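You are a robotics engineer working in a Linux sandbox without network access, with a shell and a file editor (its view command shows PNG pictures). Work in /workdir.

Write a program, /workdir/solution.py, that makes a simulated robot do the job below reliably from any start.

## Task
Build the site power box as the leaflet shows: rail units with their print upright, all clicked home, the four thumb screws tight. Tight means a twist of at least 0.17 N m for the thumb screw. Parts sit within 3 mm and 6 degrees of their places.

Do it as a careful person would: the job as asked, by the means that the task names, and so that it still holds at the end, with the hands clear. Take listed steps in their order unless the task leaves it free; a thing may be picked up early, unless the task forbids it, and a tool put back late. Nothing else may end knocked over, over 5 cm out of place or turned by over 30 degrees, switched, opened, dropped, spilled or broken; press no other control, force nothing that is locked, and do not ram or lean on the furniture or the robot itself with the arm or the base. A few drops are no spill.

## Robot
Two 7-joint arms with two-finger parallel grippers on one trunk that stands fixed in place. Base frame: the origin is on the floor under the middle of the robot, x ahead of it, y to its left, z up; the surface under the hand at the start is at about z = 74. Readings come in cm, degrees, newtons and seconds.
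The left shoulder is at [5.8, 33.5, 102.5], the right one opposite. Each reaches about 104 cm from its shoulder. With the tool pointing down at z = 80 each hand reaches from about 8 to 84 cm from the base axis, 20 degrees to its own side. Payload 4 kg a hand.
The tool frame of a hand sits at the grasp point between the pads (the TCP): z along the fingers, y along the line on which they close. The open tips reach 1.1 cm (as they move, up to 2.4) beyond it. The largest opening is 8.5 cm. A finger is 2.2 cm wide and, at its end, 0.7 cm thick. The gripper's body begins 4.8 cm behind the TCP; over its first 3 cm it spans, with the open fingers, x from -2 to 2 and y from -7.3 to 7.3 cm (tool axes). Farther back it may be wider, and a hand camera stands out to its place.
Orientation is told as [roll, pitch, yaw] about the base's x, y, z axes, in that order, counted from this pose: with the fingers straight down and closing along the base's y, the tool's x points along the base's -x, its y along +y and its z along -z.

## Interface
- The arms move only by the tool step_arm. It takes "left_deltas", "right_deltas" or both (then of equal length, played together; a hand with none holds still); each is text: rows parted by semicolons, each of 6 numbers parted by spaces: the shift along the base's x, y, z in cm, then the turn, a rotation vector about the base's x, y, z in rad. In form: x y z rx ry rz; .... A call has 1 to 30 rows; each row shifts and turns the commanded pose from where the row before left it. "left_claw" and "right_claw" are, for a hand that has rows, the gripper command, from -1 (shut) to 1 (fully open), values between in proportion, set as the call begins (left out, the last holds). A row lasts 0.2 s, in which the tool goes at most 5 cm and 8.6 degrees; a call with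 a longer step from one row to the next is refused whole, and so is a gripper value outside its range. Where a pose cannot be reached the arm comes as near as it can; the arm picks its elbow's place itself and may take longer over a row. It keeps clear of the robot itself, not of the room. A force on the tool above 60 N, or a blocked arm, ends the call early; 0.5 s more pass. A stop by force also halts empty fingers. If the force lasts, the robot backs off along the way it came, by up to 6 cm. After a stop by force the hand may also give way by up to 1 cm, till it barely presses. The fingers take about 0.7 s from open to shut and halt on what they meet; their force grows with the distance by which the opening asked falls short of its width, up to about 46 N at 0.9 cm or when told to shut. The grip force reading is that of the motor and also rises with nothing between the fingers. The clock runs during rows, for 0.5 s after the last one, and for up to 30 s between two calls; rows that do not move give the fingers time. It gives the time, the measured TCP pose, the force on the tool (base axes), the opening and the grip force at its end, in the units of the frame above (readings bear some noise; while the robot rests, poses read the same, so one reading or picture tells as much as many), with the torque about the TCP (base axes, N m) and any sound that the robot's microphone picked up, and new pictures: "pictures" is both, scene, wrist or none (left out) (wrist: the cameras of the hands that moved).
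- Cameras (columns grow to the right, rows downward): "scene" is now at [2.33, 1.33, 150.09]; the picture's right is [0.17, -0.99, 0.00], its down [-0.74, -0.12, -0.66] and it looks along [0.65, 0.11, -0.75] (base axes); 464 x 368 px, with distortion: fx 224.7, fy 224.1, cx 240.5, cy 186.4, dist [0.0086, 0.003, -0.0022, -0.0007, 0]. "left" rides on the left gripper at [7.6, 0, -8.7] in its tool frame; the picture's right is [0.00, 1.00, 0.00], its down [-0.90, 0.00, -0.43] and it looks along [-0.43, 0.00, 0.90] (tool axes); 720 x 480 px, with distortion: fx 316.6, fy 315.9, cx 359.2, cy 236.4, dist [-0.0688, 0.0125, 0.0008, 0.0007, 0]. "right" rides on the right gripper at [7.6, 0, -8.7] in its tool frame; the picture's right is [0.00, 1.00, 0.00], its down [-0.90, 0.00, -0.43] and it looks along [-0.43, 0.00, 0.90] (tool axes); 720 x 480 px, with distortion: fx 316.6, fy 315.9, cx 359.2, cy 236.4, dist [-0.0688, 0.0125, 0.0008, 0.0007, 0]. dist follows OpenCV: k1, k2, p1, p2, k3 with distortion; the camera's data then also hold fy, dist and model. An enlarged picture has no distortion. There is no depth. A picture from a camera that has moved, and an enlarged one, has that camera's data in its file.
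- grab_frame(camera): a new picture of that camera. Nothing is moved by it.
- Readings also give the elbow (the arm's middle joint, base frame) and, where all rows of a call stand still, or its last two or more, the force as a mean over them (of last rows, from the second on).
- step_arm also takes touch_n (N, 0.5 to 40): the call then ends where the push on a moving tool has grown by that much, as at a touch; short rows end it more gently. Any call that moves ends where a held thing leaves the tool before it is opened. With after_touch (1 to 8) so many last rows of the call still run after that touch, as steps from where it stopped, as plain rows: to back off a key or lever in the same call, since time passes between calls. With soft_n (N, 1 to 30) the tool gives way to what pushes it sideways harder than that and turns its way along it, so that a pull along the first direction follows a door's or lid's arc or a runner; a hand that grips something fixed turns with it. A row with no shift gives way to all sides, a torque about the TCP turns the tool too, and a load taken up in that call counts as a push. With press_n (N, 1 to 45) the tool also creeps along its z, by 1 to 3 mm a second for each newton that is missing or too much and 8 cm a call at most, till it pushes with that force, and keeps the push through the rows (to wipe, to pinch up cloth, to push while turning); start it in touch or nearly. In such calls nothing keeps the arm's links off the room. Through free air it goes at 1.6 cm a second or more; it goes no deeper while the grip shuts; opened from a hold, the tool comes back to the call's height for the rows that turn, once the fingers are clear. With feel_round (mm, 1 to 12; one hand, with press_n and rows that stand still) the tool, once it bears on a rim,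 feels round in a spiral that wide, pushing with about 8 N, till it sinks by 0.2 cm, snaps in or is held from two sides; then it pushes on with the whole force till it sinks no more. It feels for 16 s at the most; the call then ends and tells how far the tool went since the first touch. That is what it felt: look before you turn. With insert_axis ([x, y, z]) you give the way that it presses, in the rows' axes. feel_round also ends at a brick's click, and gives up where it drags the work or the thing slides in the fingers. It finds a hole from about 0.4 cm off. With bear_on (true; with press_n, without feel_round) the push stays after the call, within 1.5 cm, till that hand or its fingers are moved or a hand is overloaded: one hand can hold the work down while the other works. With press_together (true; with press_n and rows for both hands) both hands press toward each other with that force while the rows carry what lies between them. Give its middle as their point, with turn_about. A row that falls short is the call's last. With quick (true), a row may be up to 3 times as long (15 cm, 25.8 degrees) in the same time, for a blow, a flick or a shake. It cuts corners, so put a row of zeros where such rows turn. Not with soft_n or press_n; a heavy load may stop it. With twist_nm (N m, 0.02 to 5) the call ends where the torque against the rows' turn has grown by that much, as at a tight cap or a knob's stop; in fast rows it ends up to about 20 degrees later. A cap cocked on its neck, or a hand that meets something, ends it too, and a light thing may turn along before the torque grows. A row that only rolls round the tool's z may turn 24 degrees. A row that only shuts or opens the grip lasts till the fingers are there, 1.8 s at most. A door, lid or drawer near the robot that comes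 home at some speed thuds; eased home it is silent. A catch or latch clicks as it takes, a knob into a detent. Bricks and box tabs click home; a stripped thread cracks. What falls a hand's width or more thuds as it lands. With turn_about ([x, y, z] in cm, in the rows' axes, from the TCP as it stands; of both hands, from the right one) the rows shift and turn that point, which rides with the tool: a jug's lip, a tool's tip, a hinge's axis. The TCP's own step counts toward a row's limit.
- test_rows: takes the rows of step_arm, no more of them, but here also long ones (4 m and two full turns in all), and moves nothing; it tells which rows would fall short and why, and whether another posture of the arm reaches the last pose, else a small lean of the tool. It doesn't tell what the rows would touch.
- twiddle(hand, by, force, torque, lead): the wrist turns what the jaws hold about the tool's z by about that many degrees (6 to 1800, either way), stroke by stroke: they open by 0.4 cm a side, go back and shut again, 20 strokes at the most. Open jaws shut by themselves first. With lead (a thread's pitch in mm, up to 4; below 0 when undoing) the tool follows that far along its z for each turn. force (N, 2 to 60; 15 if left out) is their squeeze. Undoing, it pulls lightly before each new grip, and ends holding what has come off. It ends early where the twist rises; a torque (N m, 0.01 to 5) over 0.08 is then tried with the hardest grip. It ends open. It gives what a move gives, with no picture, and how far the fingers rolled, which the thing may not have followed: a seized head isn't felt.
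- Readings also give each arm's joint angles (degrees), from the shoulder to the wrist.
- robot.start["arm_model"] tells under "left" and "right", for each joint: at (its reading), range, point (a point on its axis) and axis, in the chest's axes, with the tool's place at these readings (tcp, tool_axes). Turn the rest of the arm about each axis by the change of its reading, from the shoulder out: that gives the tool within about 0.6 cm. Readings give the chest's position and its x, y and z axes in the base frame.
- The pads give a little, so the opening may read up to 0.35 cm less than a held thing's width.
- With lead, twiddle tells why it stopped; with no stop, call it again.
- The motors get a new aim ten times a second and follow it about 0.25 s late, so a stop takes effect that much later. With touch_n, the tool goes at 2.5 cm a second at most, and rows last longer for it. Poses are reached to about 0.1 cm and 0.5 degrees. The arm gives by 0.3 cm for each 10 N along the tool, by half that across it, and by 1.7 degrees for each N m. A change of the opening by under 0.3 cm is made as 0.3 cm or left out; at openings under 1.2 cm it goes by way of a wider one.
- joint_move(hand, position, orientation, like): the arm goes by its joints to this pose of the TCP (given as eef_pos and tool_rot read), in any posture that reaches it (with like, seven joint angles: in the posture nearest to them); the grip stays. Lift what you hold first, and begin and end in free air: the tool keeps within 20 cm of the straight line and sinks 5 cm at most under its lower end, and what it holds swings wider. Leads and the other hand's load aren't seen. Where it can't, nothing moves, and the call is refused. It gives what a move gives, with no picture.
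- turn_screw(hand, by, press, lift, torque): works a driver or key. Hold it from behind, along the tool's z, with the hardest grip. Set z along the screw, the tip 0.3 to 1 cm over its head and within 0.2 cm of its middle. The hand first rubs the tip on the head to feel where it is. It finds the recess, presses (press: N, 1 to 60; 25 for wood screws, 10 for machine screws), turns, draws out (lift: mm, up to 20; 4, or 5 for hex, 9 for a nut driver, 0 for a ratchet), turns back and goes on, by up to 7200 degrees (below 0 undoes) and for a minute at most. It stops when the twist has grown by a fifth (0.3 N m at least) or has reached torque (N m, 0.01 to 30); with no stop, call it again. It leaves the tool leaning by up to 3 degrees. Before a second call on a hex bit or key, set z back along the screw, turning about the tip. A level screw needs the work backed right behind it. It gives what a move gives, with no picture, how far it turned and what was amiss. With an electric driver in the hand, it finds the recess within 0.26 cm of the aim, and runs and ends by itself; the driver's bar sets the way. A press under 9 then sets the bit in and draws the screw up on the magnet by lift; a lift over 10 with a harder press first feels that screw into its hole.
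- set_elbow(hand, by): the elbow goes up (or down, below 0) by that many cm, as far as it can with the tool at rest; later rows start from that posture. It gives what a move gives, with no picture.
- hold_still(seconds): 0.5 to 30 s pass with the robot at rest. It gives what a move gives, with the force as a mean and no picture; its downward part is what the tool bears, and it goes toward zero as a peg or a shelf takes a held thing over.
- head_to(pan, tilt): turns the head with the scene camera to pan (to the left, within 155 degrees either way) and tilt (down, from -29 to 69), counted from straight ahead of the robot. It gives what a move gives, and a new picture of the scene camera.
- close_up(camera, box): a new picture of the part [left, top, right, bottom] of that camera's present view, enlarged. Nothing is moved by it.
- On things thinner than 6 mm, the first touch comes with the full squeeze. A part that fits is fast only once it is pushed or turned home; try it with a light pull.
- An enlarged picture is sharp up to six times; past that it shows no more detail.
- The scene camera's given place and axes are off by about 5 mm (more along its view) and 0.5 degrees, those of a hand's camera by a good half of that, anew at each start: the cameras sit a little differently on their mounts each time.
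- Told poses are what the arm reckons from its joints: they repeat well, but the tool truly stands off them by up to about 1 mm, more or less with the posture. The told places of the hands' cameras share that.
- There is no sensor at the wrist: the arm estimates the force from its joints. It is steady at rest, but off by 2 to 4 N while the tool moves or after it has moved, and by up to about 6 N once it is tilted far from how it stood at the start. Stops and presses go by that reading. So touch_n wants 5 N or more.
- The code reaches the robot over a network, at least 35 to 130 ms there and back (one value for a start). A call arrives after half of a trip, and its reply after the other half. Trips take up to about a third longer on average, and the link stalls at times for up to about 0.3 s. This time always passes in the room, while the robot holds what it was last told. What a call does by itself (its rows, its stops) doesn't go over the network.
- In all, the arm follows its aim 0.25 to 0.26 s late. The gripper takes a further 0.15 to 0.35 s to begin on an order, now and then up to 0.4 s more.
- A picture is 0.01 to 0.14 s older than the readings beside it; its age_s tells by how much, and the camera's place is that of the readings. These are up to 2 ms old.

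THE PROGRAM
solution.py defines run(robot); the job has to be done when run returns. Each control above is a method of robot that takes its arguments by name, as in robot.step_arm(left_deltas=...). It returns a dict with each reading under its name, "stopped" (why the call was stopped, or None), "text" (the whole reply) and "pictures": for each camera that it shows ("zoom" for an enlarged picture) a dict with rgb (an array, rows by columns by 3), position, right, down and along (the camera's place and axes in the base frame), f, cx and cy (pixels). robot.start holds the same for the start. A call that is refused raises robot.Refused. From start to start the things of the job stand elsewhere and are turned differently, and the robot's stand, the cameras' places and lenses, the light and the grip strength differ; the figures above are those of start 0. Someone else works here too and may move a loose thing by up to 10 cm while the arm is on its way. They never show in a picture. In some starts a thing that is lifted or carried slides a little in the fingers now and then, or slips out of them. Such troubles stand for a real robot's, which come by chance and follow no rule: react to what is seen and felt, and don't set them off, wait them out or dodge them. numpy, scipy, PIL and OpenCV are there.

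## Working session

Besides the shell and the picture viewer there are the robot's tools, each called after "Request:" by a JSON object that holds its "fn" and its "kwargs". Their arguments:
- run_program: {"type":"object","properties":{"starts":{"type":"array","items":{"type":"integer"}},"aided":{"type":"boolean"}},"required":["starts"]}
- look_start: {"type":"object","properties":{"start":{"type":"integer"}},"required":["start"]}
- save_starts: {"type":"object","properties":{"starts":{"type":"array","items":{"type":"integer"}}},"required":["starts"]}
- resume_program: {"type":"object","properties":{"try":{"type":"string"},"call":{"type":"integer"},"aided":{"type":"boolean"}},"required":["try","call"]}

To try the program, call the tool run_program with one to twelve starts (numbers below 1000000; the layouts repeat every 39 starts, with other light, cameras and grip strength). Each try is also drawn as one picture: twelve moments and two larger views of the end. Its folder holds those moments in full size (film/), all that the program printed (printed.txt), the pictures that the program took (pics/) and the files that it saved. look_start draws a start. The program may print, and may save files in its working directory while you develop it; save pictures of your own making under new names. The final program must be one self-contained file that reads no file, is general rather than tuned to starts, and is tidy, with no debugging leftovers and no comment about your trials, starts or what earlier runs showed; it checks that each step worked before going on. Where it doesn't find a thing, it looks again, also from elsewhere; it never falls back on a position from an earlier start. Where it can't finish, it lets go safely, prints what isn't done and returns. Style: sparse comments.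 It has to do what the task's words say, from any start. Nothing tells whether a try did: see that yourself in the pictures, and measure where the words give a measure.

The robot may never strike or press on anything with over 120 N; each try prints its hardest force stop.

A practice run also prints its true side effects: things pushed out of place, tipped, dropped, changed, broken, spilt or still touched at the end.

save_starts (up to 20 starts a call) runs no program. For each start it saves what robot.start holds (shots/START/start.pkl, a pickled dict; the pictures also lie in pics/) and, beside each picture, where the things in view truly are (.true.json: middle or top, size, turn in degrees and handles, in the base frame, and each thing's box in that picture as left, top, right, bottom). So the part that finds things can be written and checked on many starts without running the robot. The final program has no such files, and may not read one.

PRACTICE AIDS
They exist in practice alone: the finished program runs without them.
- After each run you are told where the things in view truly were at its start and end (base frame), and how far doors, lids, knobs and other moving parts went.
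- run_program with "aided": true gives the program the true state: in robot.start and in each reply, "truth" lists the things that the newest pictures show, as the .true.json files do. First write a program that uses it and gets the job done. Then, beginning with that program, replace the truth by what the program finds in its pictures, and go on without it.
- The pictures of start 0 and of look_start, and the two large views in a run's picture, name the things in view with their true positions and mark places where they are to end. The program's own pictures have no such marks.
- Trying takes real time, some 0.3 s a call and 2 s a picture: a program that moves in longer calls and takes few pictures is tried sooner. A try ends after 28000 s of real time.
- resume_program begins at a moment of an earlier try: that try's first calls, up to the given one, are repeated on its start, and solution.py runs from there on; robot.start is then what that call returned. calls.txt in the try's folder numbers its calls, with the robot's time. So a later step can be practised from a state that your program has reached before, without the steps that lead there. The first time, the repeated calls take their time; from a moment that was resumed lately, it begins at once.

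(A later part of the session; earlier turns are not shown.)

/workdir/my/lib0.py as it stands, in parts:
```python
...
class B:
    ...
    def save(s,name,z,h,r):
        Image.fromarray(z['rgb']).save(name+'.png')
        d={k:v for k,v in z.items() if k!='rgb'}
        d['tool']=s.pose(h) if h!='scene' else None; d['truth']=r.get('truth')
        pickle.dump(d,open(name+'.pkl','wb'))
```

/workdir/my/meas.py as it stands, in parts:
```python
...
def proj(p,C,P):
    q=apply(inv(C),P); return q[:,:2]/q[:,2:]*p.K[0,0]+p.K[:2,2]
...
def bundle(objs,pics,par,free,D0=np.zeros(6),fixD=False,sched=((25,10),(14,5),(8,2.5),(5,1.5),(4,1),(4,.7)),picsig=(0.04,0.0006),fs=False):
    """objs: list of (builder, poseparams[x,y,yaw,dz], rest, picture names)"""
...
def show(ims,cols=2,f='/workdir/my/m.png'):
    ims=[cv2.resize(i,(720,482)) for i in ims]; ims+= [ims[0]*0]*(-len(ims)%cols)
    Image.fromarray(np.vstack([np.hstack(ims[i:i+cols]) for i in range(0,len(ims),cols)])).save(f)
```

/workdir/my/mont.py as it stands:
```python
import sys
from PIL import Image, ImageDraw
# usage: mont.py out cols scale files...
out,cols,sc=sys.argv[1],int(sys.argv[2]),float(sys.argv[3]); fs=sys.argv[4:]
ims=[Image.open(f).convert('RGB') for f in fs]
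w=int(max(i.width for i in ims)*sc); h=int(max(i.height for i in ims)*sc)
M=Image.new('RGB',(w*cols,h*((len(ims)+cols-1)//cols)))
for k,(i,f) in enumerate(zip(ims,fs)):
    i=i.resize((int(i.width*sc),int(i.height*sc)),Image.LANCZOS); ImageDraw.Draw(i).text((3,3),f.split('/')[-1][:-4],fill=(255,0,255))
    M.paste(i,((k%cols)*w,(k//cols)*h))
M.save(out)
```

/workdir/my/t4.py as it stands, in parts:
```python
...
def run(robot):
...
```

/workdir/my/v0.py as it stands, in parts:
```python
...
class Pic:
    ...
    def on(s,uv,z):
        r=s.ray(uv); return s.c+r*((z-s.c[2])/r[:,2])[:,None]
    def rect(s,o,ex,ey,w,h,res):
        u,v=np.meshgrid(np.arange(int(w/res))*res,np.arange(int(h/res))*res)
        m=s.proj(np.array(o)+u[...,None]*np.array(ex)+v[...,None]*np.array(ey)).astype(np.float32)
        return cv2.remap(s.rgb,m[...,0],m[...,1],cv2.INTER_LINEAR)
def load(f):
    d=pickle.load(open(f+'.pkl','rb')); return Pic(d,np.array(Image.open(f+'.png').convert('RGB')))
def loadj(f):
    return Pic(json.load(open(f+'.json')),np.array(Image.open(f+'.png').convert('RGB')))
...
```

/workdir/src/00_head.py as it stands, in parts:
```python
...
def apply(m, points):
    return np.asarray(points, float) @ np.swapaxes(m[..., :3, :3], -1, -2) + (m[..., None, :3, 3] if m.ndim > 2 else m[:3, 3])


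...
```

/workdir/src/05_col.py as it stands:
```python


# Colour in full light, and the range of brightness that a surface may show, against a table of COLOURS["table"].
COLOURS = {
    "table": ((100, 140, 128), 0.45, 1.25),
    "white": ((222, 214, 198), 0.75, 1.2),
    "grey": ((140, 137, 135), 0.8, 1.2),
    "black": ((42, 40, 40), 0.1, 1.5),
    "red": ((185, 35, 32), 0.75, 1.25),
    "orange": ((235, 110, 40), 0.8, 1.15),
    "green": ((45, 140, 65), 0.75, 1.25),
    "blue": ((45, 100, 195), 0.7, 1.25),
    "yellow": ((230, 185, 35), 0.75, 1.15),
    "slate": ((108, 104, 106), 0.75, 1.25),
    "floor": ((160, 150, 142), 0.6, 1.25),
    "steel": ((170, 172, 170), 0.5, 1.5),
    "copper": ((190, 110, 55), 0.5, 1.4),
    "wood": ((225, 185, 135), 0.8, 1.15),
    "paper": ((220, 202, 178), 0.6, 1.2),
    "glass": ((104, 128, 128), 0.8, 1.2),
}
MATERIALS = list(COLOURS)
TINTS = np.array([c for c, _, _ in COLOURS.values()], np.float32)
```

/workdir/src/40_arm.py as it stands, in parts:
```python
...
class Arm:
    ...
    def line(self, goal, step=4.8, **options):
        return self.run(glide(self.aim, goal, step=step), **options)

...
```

View /workdir/my/m.png

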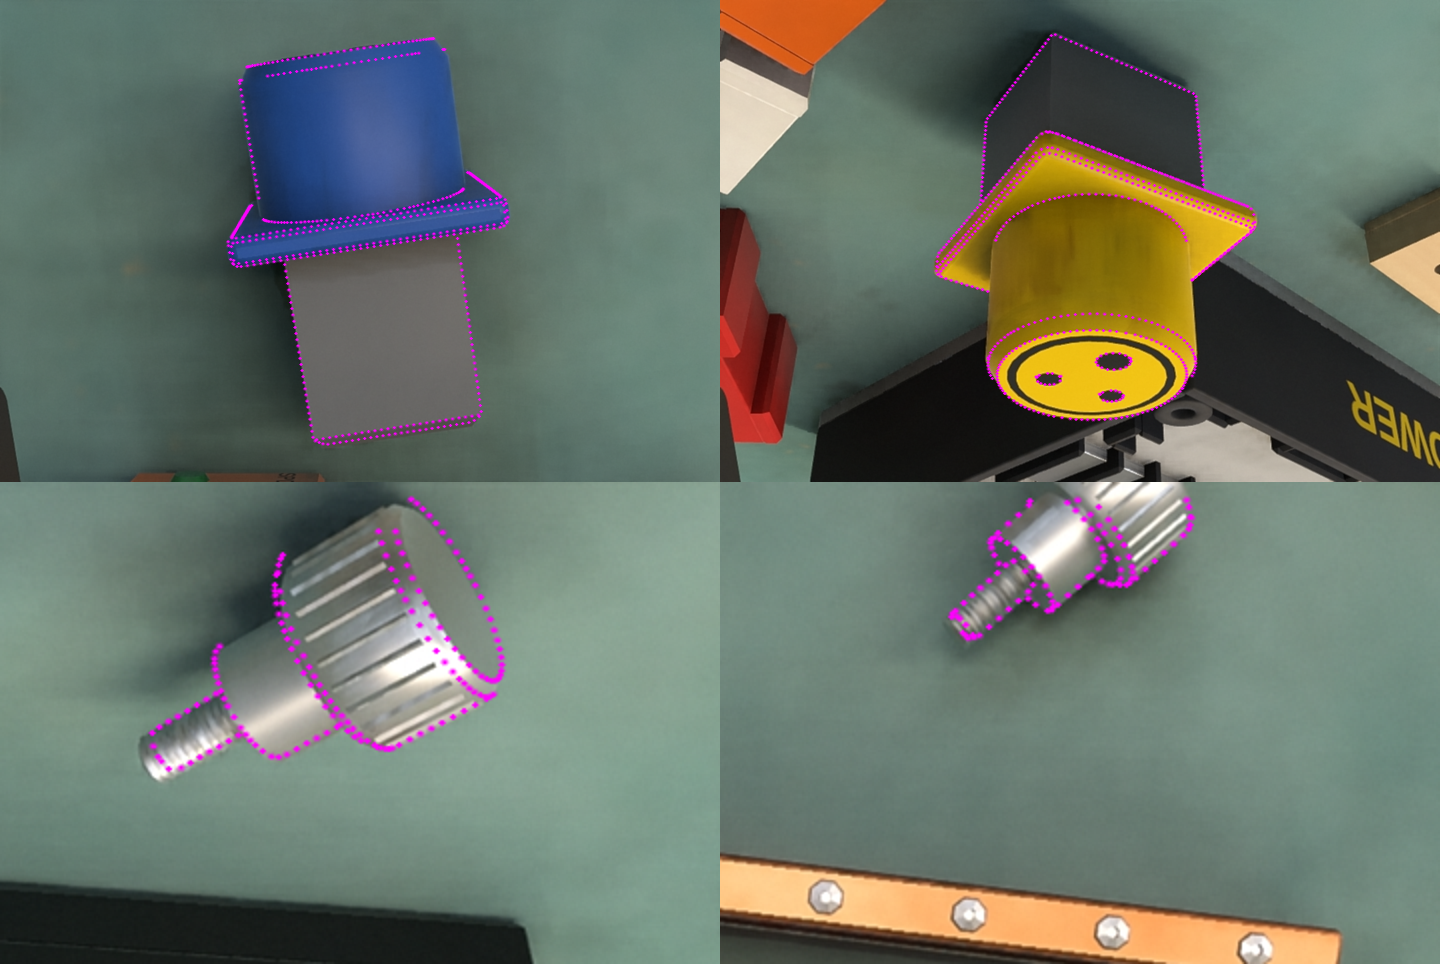

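```bash
cd /workdir
cat runs/006_start29/printed.txt | head -30; cat my/t2.py | sed -n 1,60p
```

```text
([34.5, 30.4, 59.7, 90.5, -27.1, 74.7, -150.9], [24.4, -21.42, 138.49])
{'stopped': None, 'text': 'right hand would fall short: row 1 (row 1: joint 6, 7 at its end (1 is at the shoulder); short by 0.1 cm and 26.0 degrees; another posture of the arm reaches the last pose)', 'right hand would fall short': 'row 1 (row 1: joint 6, 7 at its end (1 is at the shoulder); short by 0.1 cm and 26.0 degrees; another posture of the arm reaches the last pose)', 'pictures': {}}
every row is in reach
right hand would fall short: row 3 (row 3: joint 7 at its end (1 is at the shoulder); short by 17.1 cm and 0.0 degrees; no clear posture reaches the last pose from here)
right hand would fall short: row 2 (row 2: joint 6, 7 at its end (1 is at the shoulder); short by 3.4 cm and 0.0 degrees; another posture of the arm reaches the last pose)
[50, -25, 100] 0 0 0 -> ([49.3, 29.2, 60.8, 90.5, -25.9, 75.6, -165.0], [20.38, -17.7, 138.88]) err [-0.04  0.01  0.02] 0.17 dt 1.8 real 0.8
time_s: 1.8
left_eef_pos: [43.64, 14.56, 106.19]
left_tool_rot: [-0.1, -0.1, 0.1]
left_wrist_force: [0.5, 1.0, -0.8]
left_ft_torque: [-0.18, -0.14, -0.01]
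left_finger_gap: 8.53
left_grasp_force: 0.0
left_joint angles: [3.3, 17.9, -31.3, 84.9, 9.3, 79.7, 144.9]
left_elbow: [18.69, 32.91, 142.59]
right_eef_pos: [49.96, -24.99, 100.02]
right_tool_rot: [-0.1, -0.1, 0.1]
right_wrist_force: [1.4, -0.6, 0.5]
right_ft_torque: [0.2, 0.12, -0.05]
right_finger_gap: 8.53
right_grasp_force: 0.0
right_joint angles: [49.3, 29.2, 60.8, 90.5, -25.9, 75.6, -165.0]
right_elbow: [20.38, -17.7, 138.88]
right joints allow a turn about the tool's z of: [40.0, -360.0]
chest position: [-0.01, -0.02, 102.49]
chest axes: [[1.0, 0.0, 0.0], [0.0, 1.0, 0.0], [0.0, 0.0, 1.0]]
head pan, tilt: [-0.3, 63.7]
[50, -25, 100] -80 0 0 -> ([50.8, 69.3, 120.2, 91.1, -66.3, 117.7, -175.1], [32.2, -3.3, 116.81]) err [-0.16 -0.16 -0.07] 33.0 dt 2.1 real 1.2
[50, -25, 100] -170 0 0 -> ([50.6, 69.3, 120.1, 91.1, -66.3, 117.7, -175.6], [32.19, -3.41, 116.88]) err [-0.13 -0.22 -0.09] 122.5 dt 0.9 real 0.5
[50, -25, 100] -170 45 0 -> ([50.9, 69.3, 120.5, 91.9, -66.3, 117.4, -175.6], [32.12, -3.29, 116.8]) err [-0.25 -0.31 -0.07] 126.53 dt 0.9 real 0.5
def run(robot):
    b=B(robot)
    import time
    def J(h): return b.st[h+'_joint angles'],b.st[h+'_elbow']
    def go(h,p,yaw,tilt,az=0):
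        R=Rz(az)@Ry(-tilt)@Rz(yaw-az)@R0
        t0=b.st['time_s']; w=time.time()
        r=b.goto(h,p,R,step=4.9,astep=8.5)
        pp,RR=b.pose(h)
        print(p,yaw,tilt,az,'->',J(h),'err',np.round(pp-p,2),round(np.degrees(Rot.from_matrix(RR@R.T).magnitude()),2),'dt %.1f real %.1f'%(b.st['time_s']-t0,time.time()-w))
        return r
    print(J('right'))
    r=robot.test_rows(right_deltas='0 0 0 0 0 -1.5'); print(r)
    r=robot.test_rows(right_deltas='0 0 0 0 0 1.5'); print(r['text'])
    r=robot.test_rows(right_deltas='10 0 0 0 0 0; 10 0 0 0 0 0;20 0 0 0 0 0'); print(r['text'])
    r=robot.test_rows(right_deltas='0 20 0 0 0 0; 0 20 0 0 0 0'); print(r['text'])
    r=go('right',[50,-25,100],0,0); print(r['text'])
    go('right',[50,-25,100],-80,0)
    go('right',[50,-25,100],-170,0)
    go('right',[50,-25,100],-170,45,0)
    go('right',[50,-25,100],-170,0)
    go('right',[50,-25,100],-170,45,180)
    go('right',[50,-25,100],-170,0)
    go('right',[50,-25,100],-90,45,90)
    go('right',[50,-25,100],-90,45,-90)
    go('right',[50,-25,100],-170,0)
    go('right',[35,-25,95],-170,0)
    go('right',[35,-25,95],-170,60,0)
    go('right',[70,-25,95],-170,0)
    go('right',[50,-25,100],-170,0)
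    go('right',[50,-25,100],-260,0)
    go('right',[50,-25,100],-340,0)
    go('right',[50,-25,100],-420,0)
    for i in range(6):
        r=b.upd(robot.step_arm(right_deltas='0 0 0 0 0 0')); print(r['right_eef_pos'],r['right_tool_rot'],J('right'))
    for i in range(6):
        r=b.upd(robot.step_arm(right_deltas='0.03 0 0 0 0 0')); print(r['right_eef_pos'],r['right_tool_rot'])
    # gripper portraits
    b.jm('right',[50,-8,103],Rz(-180)@R0)
    print(J('right'))
    for nm,yaw in (('side',-180),('front',-90)):
        go('right',[50,-8,103],yaw,0)
        p,R=b.campose([50,-8,110],35,-90,90)
        try: b.jm('left',p,R)
        except robot.Refused as e: print(e)
        for g in (1,0,-1):
            r=b.upd(robot.step_arm(right_deltas='0 0 0 0 0 0',right_claw=g)); print(g,r['right_finger_gap'],r['right_grasp_force'],r['time_s'])
            if nm=='front' or g==0:
                b.zoom('left',f'grip_{nm}_{g}',260); print(b.pose('right'))
    b.grab('right','closed')
    for g in (-.8,-.6,-.4,-.2,0.2,.4,.6,.8,.9,1):
        r=b.upd(robot.step_arm(right_deltas='0 0 0 0 0 0',right_claw=g)); print(g,r['right_finger_gap'],r['right_grasp_force'],r['time_s'])
```

```bash
cd /workdir/my && cat > m4.py <<'EOF'
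from meas import *
d='/workdir/runs/006_start29/'
ims=[]
for n,ax in (('grip_front_1',0),('grip_front_0',0),('grip_front_-1',0),('grip_side_0',0)):
    p=load(d+n); res=.035
    a=p.R[:,2]; ex=np.cross(a,[0,0,1.]); ex/=np.linalg.norm(ex)
    o=np.array([50,-8,103.])-ex*(8 if 'front' in n else 12)+[0,0,22]
    im=p.rect(o,ex,[0,0,-1],16 if 'front' in n else 24,26,res); im=np.clip(im*1.6,0,255).astype(np.uint8)
    w0=8 if 'front' in n else 12
    for z in range(-22,4):
        y=int((22+z)/res); 
        if z%2==0: cv2.line(im,(0,y),(2000,y),(255,0,255) if z==0 else (90,0,90),1); cv2.putText(im,str(z),(0,y),0,.4,(255,0,0))
    for x in range(-12,13,2):
        X_=int((x+w0)/res); cv2.line(im,(X_,0),(X_,2000),(90,0,90),1); cv2.putText(im,str(x),(X_,735),0,.4,(255,0,0))
    ims.append(im)
Image.fromarray(np.hstack(ims)).save('m.png')
EOF
python m4.py; grep -n "^1 \|^0 \|^-1 \|array" ../runs/006_start29/printed.txt | head -20
```

```text
58:1 8.53 0.0 55.6
59:0 4.28 0.0 57.1
60:(array([ 49.98,  -8.08, 103.04]), array([[ 0.99999695, -0.00175444, -0.00173616],
63:-1 0.0 39.1 59.3
65:1 8.53 0.1 64.8
66:(array([ 49.97,  -7.91, 102.99]), array([[-0.00174532,  0.99999696,  0.00173923],
69:0 4.24 0.0 66.8
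70:(array([ 49.97,  -7.91, 102.99]), array([[-0.00174532,  0.99999696,  0.00173923],
73:-1 0.0 40.1 69.1
74:(array([ 49.97,  -7.91, 102.99]), array([[-0.00174532,  0.99999696,  0.00173923],
86:1 8.48 0.1 82.2
```

View /workdir/my/m.png

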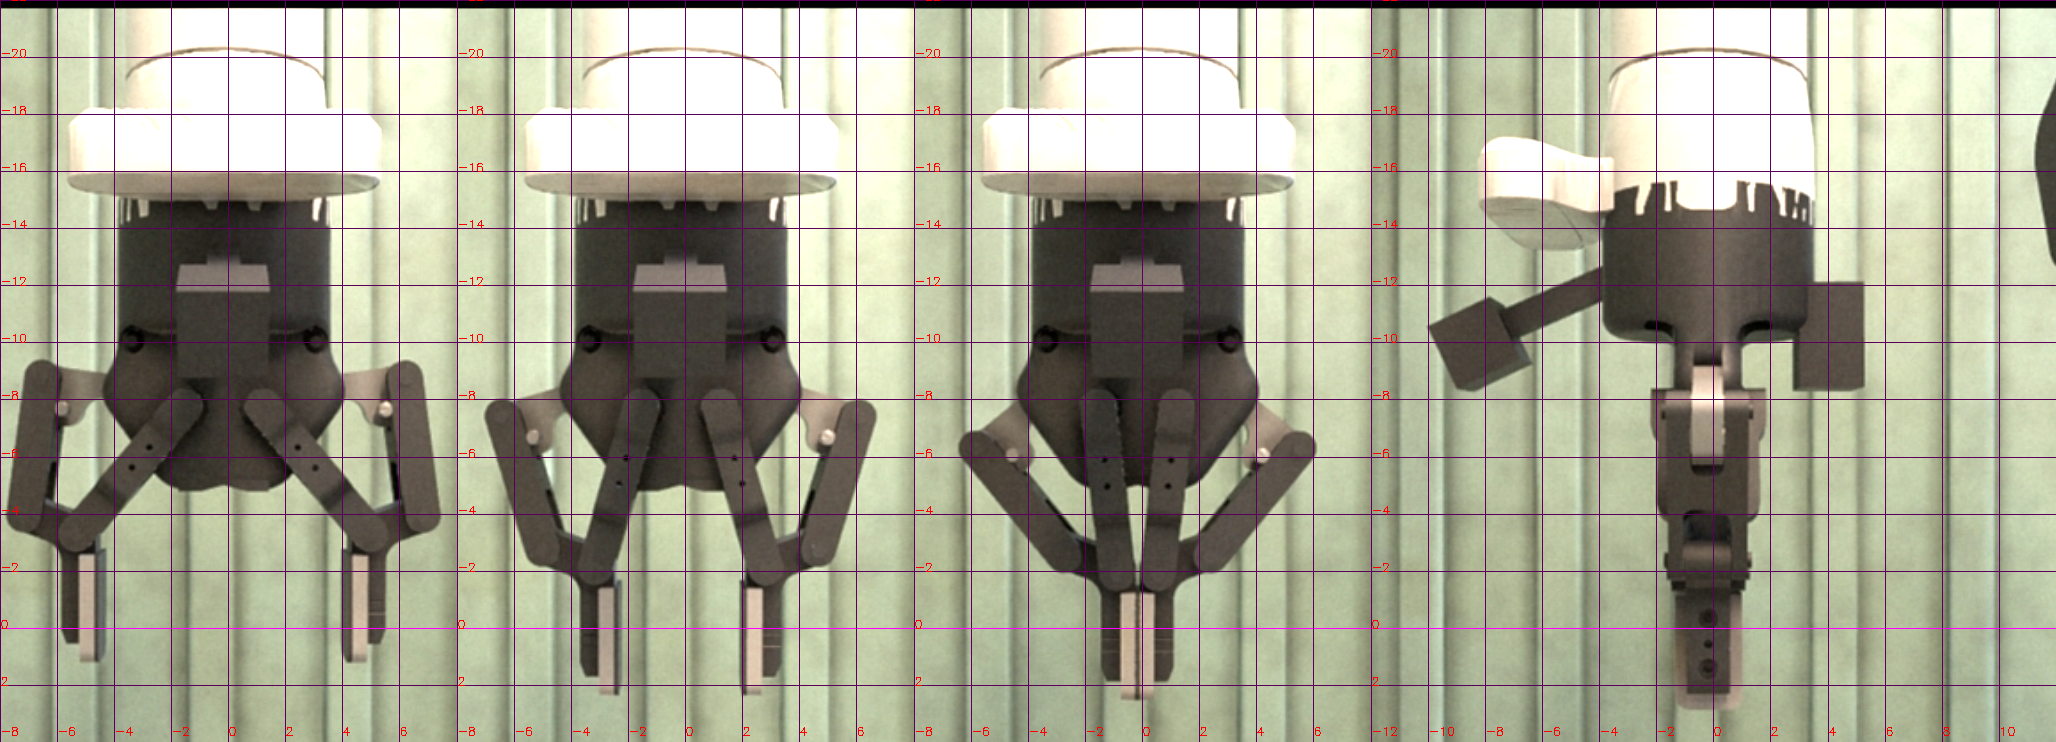

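```bash
cd /workdir
python - <<'EOF'
import json,glob
for s in range(39):
    T={}
    for f in glob.glob(f'shots/{s}/pics/*.true.json'):
        d=json.load(open(f)); 
        for t in (d if isinstance(d,list) else d['things']): T[t['name'],tuple(t['centre'])]=t
    c=[t for t in T.values() if t['name']=='power box case'][0]; k=[t for t in T.values() if t['name']=='power box cover']
    far=max(T.values(),key=lambda t:t['centre'][0])
    print(s,'case',c['centre'][:2],c['yaw'],'cover',[(t['centre'][:2],t['yaw']) for t in k],'tilts',sorted({t['tilt'] for t in T.values()}),'stand',sum(t['tilt']==0 for t in T.values())-4,len(T))
EOF
python my/mont.py my/m.png 3 0.8 runs/008_start{0,7,10,16,21,27}/pics/014_zoom.png 2>&1 | tail -1; ls runs/008_start0/pics
```

```text
0 case [70.0, 15.0] -90.0 cover [([86.4, 46.8], -172.0)] tilts [0, 80, 90] stand 2 16
1 case [58.5, 6.5] -93.0 cover [([70.5, 50.6], -100.0)] tilts [0, 80, 90] stand 1 16
2 case [55.9, -3.2] -89.0 cover [([65.1, 34.9], -161.0)] tilts [0, 80, 90] stand 2 16
3 case [62.7, 13.6] -90.0 cover [([64.5, 49.9], 83.0)] tilts [0, 80, 90] stand 2 16
4 case [65.0, 15.0] -90.0 cover [([67.1, 54.5], -101.0)] tilts [0, 80, 90] stand 0 16
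5 case [65.0, 10.0] -90.0 cover [([73.7, 51.6], -167.0)] tilts [0, 80, 90] stand 2 16
6 case [64.4, -2.7] -89.0 cover [([68.3, 33.2], -104.0)] tilts [0, 80, 90] stand 3 16
7 case [56.7, -3.0] -85.0 cover [([58.7, 31.0], 3.0)] tilts [0, 80, 90] stand 1 16
8 case [54.3, 15.2] -90.0 cover [([68.8, 58.4], 143.0)] tilts [0, 80, 90] stand 0 16
9 case [61.1, 9.8] -89.0 cover [([63.2, 41.5], -88.0)] tilts [0, 80, 90] stand 2 16
10 case [60.1, 1.6] 91.0 cover [([58.2, 41.7], 87.0)] tilts [0, 80, 90] stand 3 16
11 case [60.0, -5.0] -90.0 cover [([65.2, 33.1], -88.0)] tilts [0, 80, 90] stand 1 16
12 case [64.9, -8.4] -90.0 cover [([78.4, 31.8], -4.0)] tilts [0, 80, 90] stand 4 16
13 case [60.0, 10.0] -90.0 cover [([72.1, 44.4], -172.0)] tilts [0, 80, 90] stand 3 16
14 case [49.7, 11.8] 90.0 cover [([51.7, 47.4], -94.0)] tilts [0, 80, 90] stand 2 16
15 case [55.0, 10.0] -90.0 cover [([64.8, 45.6], -161.0)] tilts [0, 80, 90] stand 2 16
16 case [59.0, 23.1] 68.0 cover [([61.8, 57.8], 35.0)] tilts [0, 80, 90] stand 1 16
17 case [65.0, 0.0] -90.0 cover [([82.1, 35.7], -9.0)] tilts [0, 80, 90] stand 2 16
18 case [60.0, 5.0] -90.0 cover [([73.7, 44.8], 109.0)] tilts [0, 80, 90] stand 1 16
19 case [53.0, 6.0] -95.0 cover [([60.1, 39.5], -7.0)] tilts [0, 80, 88, 90] stand 1 16
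20 case [65.7, 11.1] -88.0 cover [([72.2, 47.6], 91.0)] tilts [0, 80, 90] stand 1 16
21 case [58.5, -6.4] 88.0 cover [([53.5, 28.8], -98.0)] tilts [0, 80, 90] stand 1 16
22 case [53.4, -1.1] -86.0 cover [([65.8, 33.3], -95.0)] tilts [0, 80, 90] stand 2 16
23 case [69.0, 12.3] -78.0 cover [([76.6, 54.6], -80.0)] tilts [0, 80, 90] stand 2 16
24 case [55.0, 0.0] -90.0 cover [([58.5, 31.0], -90.0)] tilts [0, 80, 90] stand 0 16
25 case [55.0, 5.0] -90.0 cover [([54.3, 48.2], 89.0)] tilts [0, 80, 90] stand 0 16
26 case [54.5, 5.4] -89.0 cover [([65.3, 48.1], -171.0)] tilts [0, 80, 90] stand 2 16
27 case [57.9, 7.7] 171.0 cover [([63.8, 39.9], -49.0)] tilts [0, 80, 90] stand 2 16
28 case [49.7, 17.0] -90.0 cover [([65.8, 54.7], 166.0)] tilts [0, 80, 90] stand 1 16
29 case [50.0, 5.0] -90.0 cover [([53.9, 38.9], 89.0)] tilts [0, 80, 82, 90] stand 0 16
30 case [63.4, -2.6] -90.0 cover [([77.7, 34.1], -14.0)] tilts [0, 80, 90] stand 0 16
31 case [65.0, 10.0] -90.0 cover [([69.3, 46.6], 67.0)] tilts [0, 80, 90] stand 0 16
32 case [61.0, 16.5] -81.0 cover [([60.3, 55.0], 80.0)] tilts [0, 80, 90] stand 2 16
33 case [60.0, 10.0] -90.0 cover [([73.9, 48.8], -24.0)] tilts [0, 80, 82, 90] stand 0 16
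34 case [55.0, 0.0] -90.0 cover [([58.7, 37.7], -87.0)] tilts [0, 77, 80, 90] stand 0 16
35 case [65.0, 0.0] -90.0 cover [([68.7, 38.3], -95.0)] tilts [0, 80, 90] stand 0 16
36 case [61.3, 5.0] -90.0 cover [([69.3, 43.2], -111.0)] tilts [0, 80, 90] stand 0 16
37 case [68.5, 8.5] -92.0 cover [([81.2, 48.3], 160.0)] tilts [0, 80, 90] stand 2 16
38 case [70.0, -5.0] -90.0 cover [([77.3, 29.3], -95.0)] tilts [0, 80, 90] stand 0 16
000_left.json
000_left.png
000_right.json
000_right.png
000_scene.json
000_scene.png
007_zoom.json
007_zoom.png
009_zoom.json
009_zoom.png
011_zoom.json
011_zoom.png
014_zoom.json
014_zoom.png
017_zoom.json
017_zoom.png
020_zoom.json
020_zoom.png
022_zoom.json
022_zoom.png
025_zoom.json
025_zoom.png
027_scene.json
027_scene.png
```

```bash
cd /workdir && python - <<'EOF'
import glob,subprocess
f=[]
for s in (0,7,10,16,21,27):
    z=sorted(glob.glob(f'runs/008_start{s}/pics/*_zoom.png')); f+=[z[3],z[6]]
subprocess.run(['python','my/mont.py','my/m.png','3','0.9']+f)
EOF
```

```text
(no output)
```

View /workdir/my/m.png

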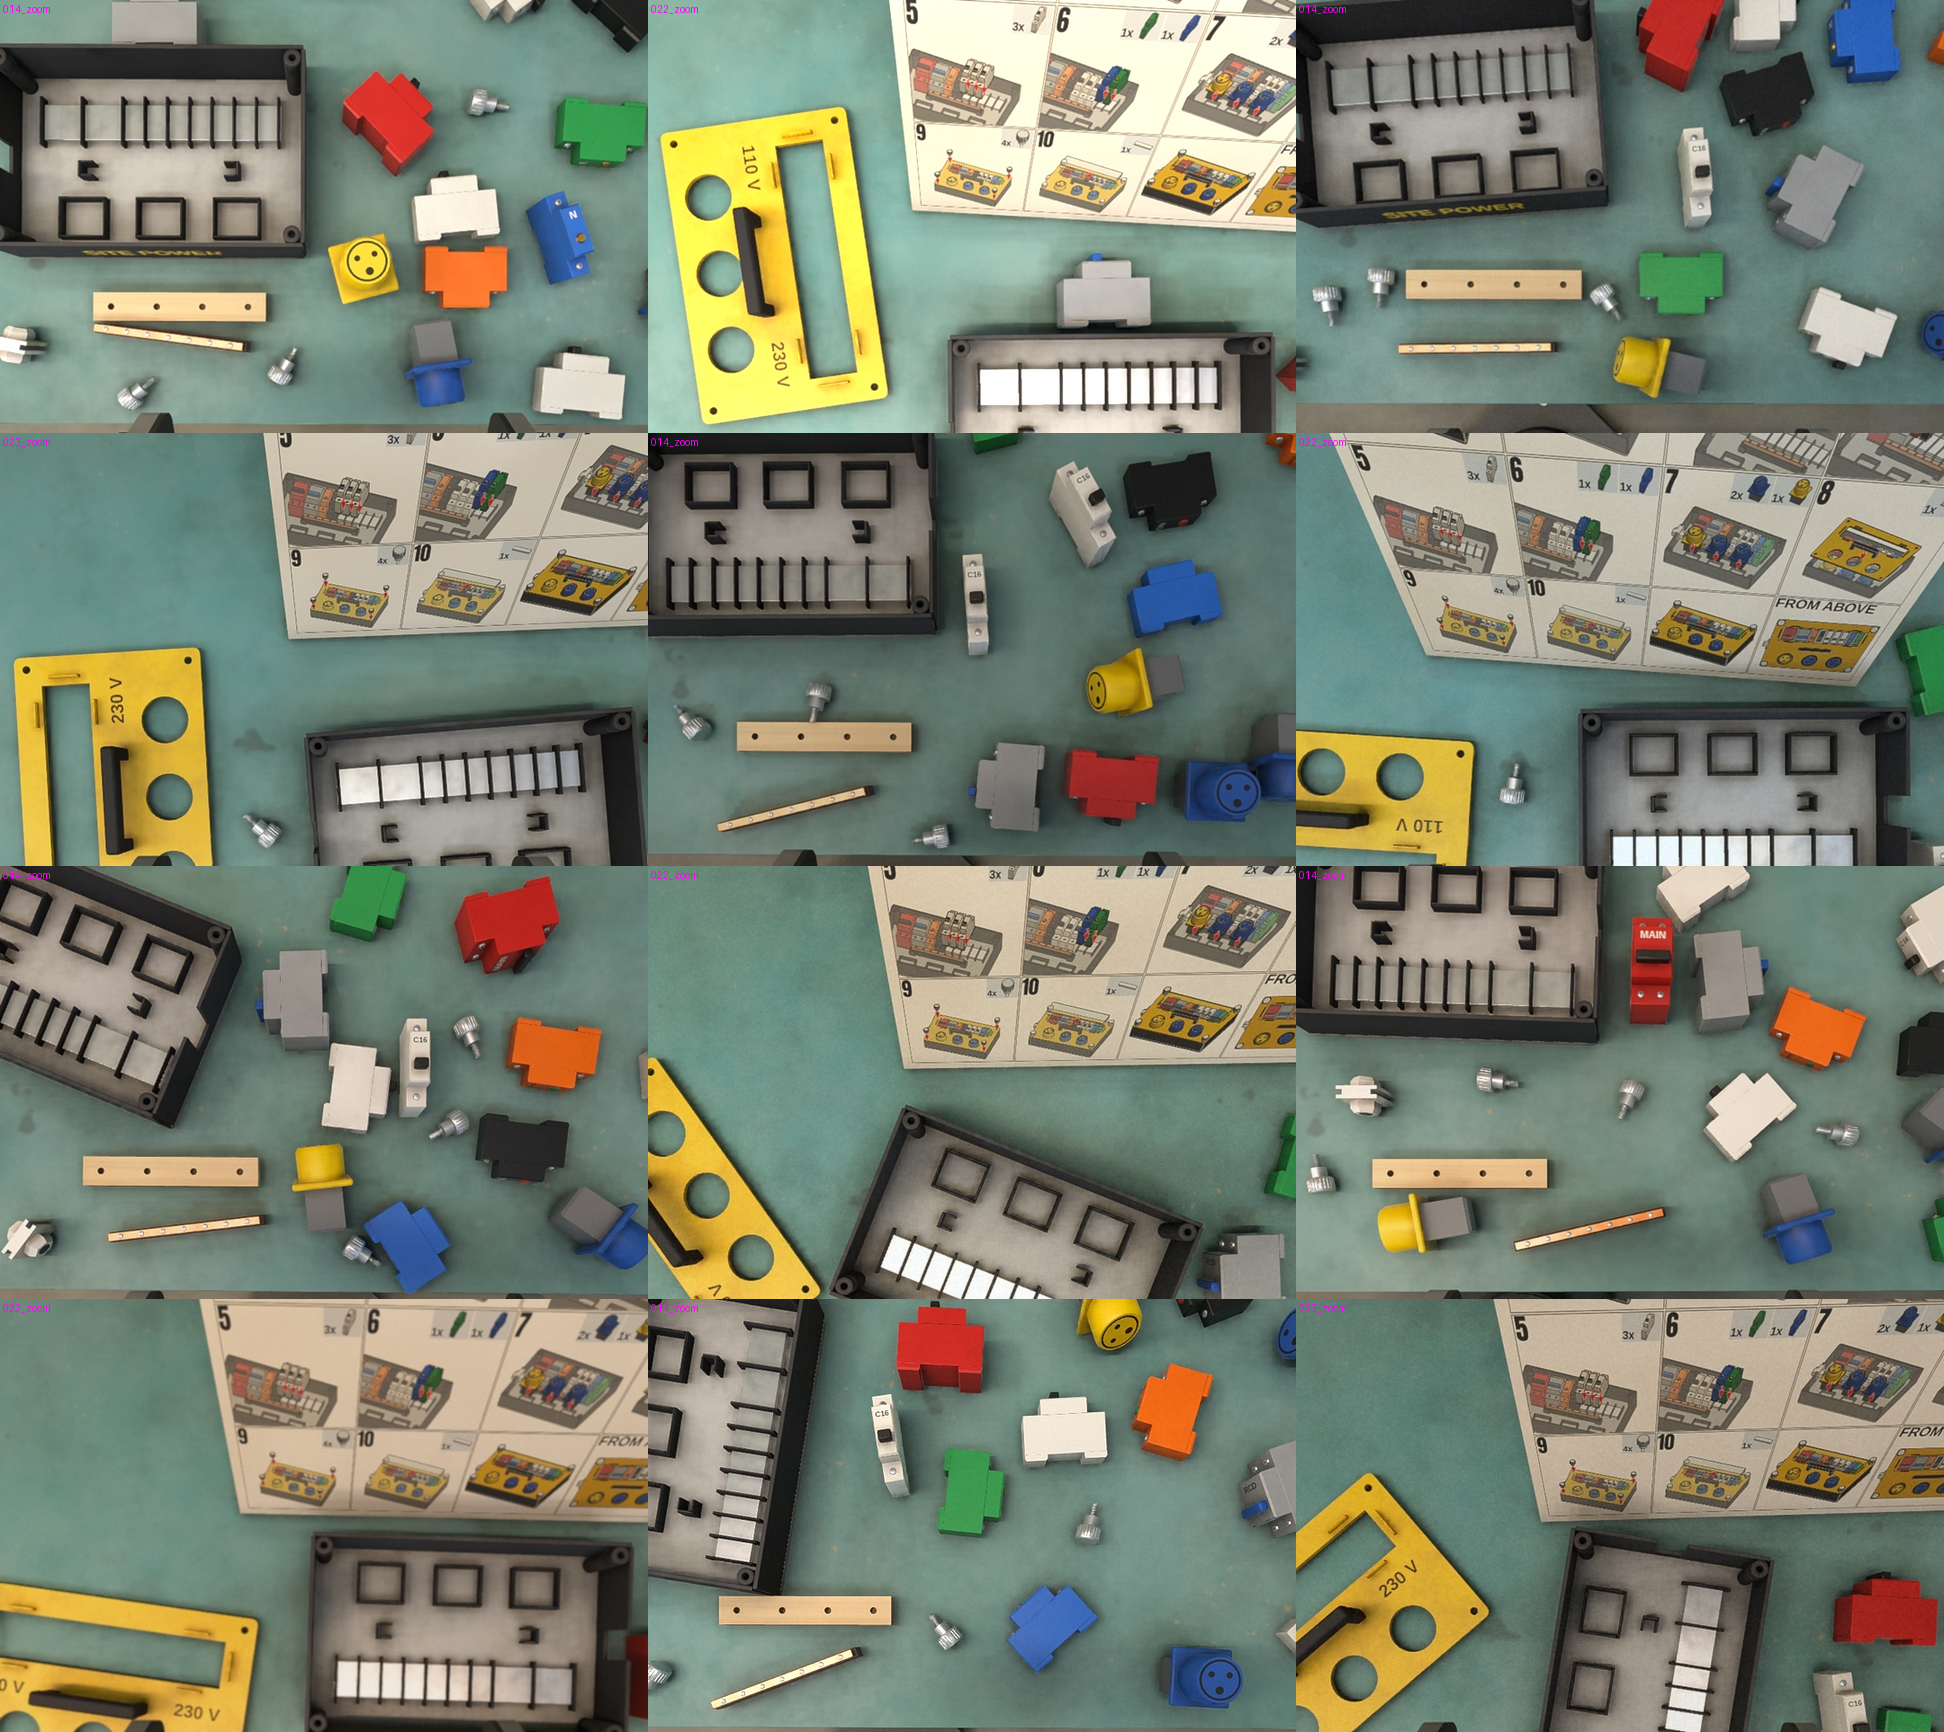

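```bash
cd /workdir/my && cat > m5.py <<'EOF'
from meas import *
import glob,meas
meas.MINC=30
def leaf(p):
    g=type('P',(),p); return [('paper',np.array([(x,y,z) for x in(-g.w,g.w) for y,z in((0,0),(g.d,g.h),(g.d+.05,g.h),(g.d+.05,0))]))]
ims=[]
for s,(x,y) in ((10,(0,0)),(38,(0,0))):
    z=sorted(glob.glob(f'../runs/008_start{s}/pics/*_zoom.png')); pics={str(i):loadj(z[i][:-4]) for i in (1,2,5,6)}; pics['s']=loadj(f'../runs/008_start{s}/pics/027_scene') if 0 else pics['6']; del pics['s']
    if s==10: c=pics['6'].on([((1425-1296)/.9,(654-433)/.9),((1856-1296)/.9,(686-433)/.9)],74)
    else: c=np.r_[pics['6'].on([((1120-936)/.65,(461-313)/.65)],74),pics['2'].on([((1218-936)/.65,149/.65)],74)]
    print(c,np.linalg.norm(c[1]-c[0])); e=c[1]-c[0]; par=dict(w=21.5,d=14,h=26.6)
    O=[(leaf,[*c.mean(0)[:2],np.degrees(np.arctan2(e[1],e[0])),0],np.eye(4),list(pics))]
    pp,_,Cs,Ts,draw=bundle(O,pics,par,['w','d'],sched=((35,16),(25,10),(20,7),(14,5),(8,2.5)),picsig=(.3,.003),fixD=True)
    ims+=[draw(n) for n in pics]
    sc=loadj(sorted(glob.glob(f'../runs/008_start{s}/pics/*_scene.png'))[-1][:-4]); im=cv2.resize(sc.rgb,None,fx=3,fy=3)
    for u in sc.proj(apply(Ts[0],leaf(pp)[0][1])): cv2.circle(im,tuple((u*3+1).astype(int)),3,(255,0,255),-1)
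    ims+=[im[200:682,330:1050],im]
show(ims,3)
EOF
python m5.py
```

```text
[[ 75.70589176  32.06316117  74.        ]
 [ 72.42584621 -11.20362658  74.        ]] 43.390939388535685
inl 0.89 rms 1.08
D [-0. -0.  0.] [-0.  0. -0.] f 0.0 picrms [0.1794 0.1677 0.0531 0.0008 0.0008 0.0003]
poses [[74.05, 10.32, -94.2, 0.01]]
w=21.277? d=14.056?
[[ 92.13827211  15.39354621  74.        ]
 [ 92.16526529 -27.13818147  74.        ]] 42.53173624602514
inl 0.87 rms 1.18
D [0. 0. 0.] [-0. -0.  0.] f 0.0 picrms [0.1201 0.0433 0.0309 0.0002 0.0007 0.0002]
poses [[92.23, -5.82, -89.09, 0.0]]
w=21.125? d=14.036?
```

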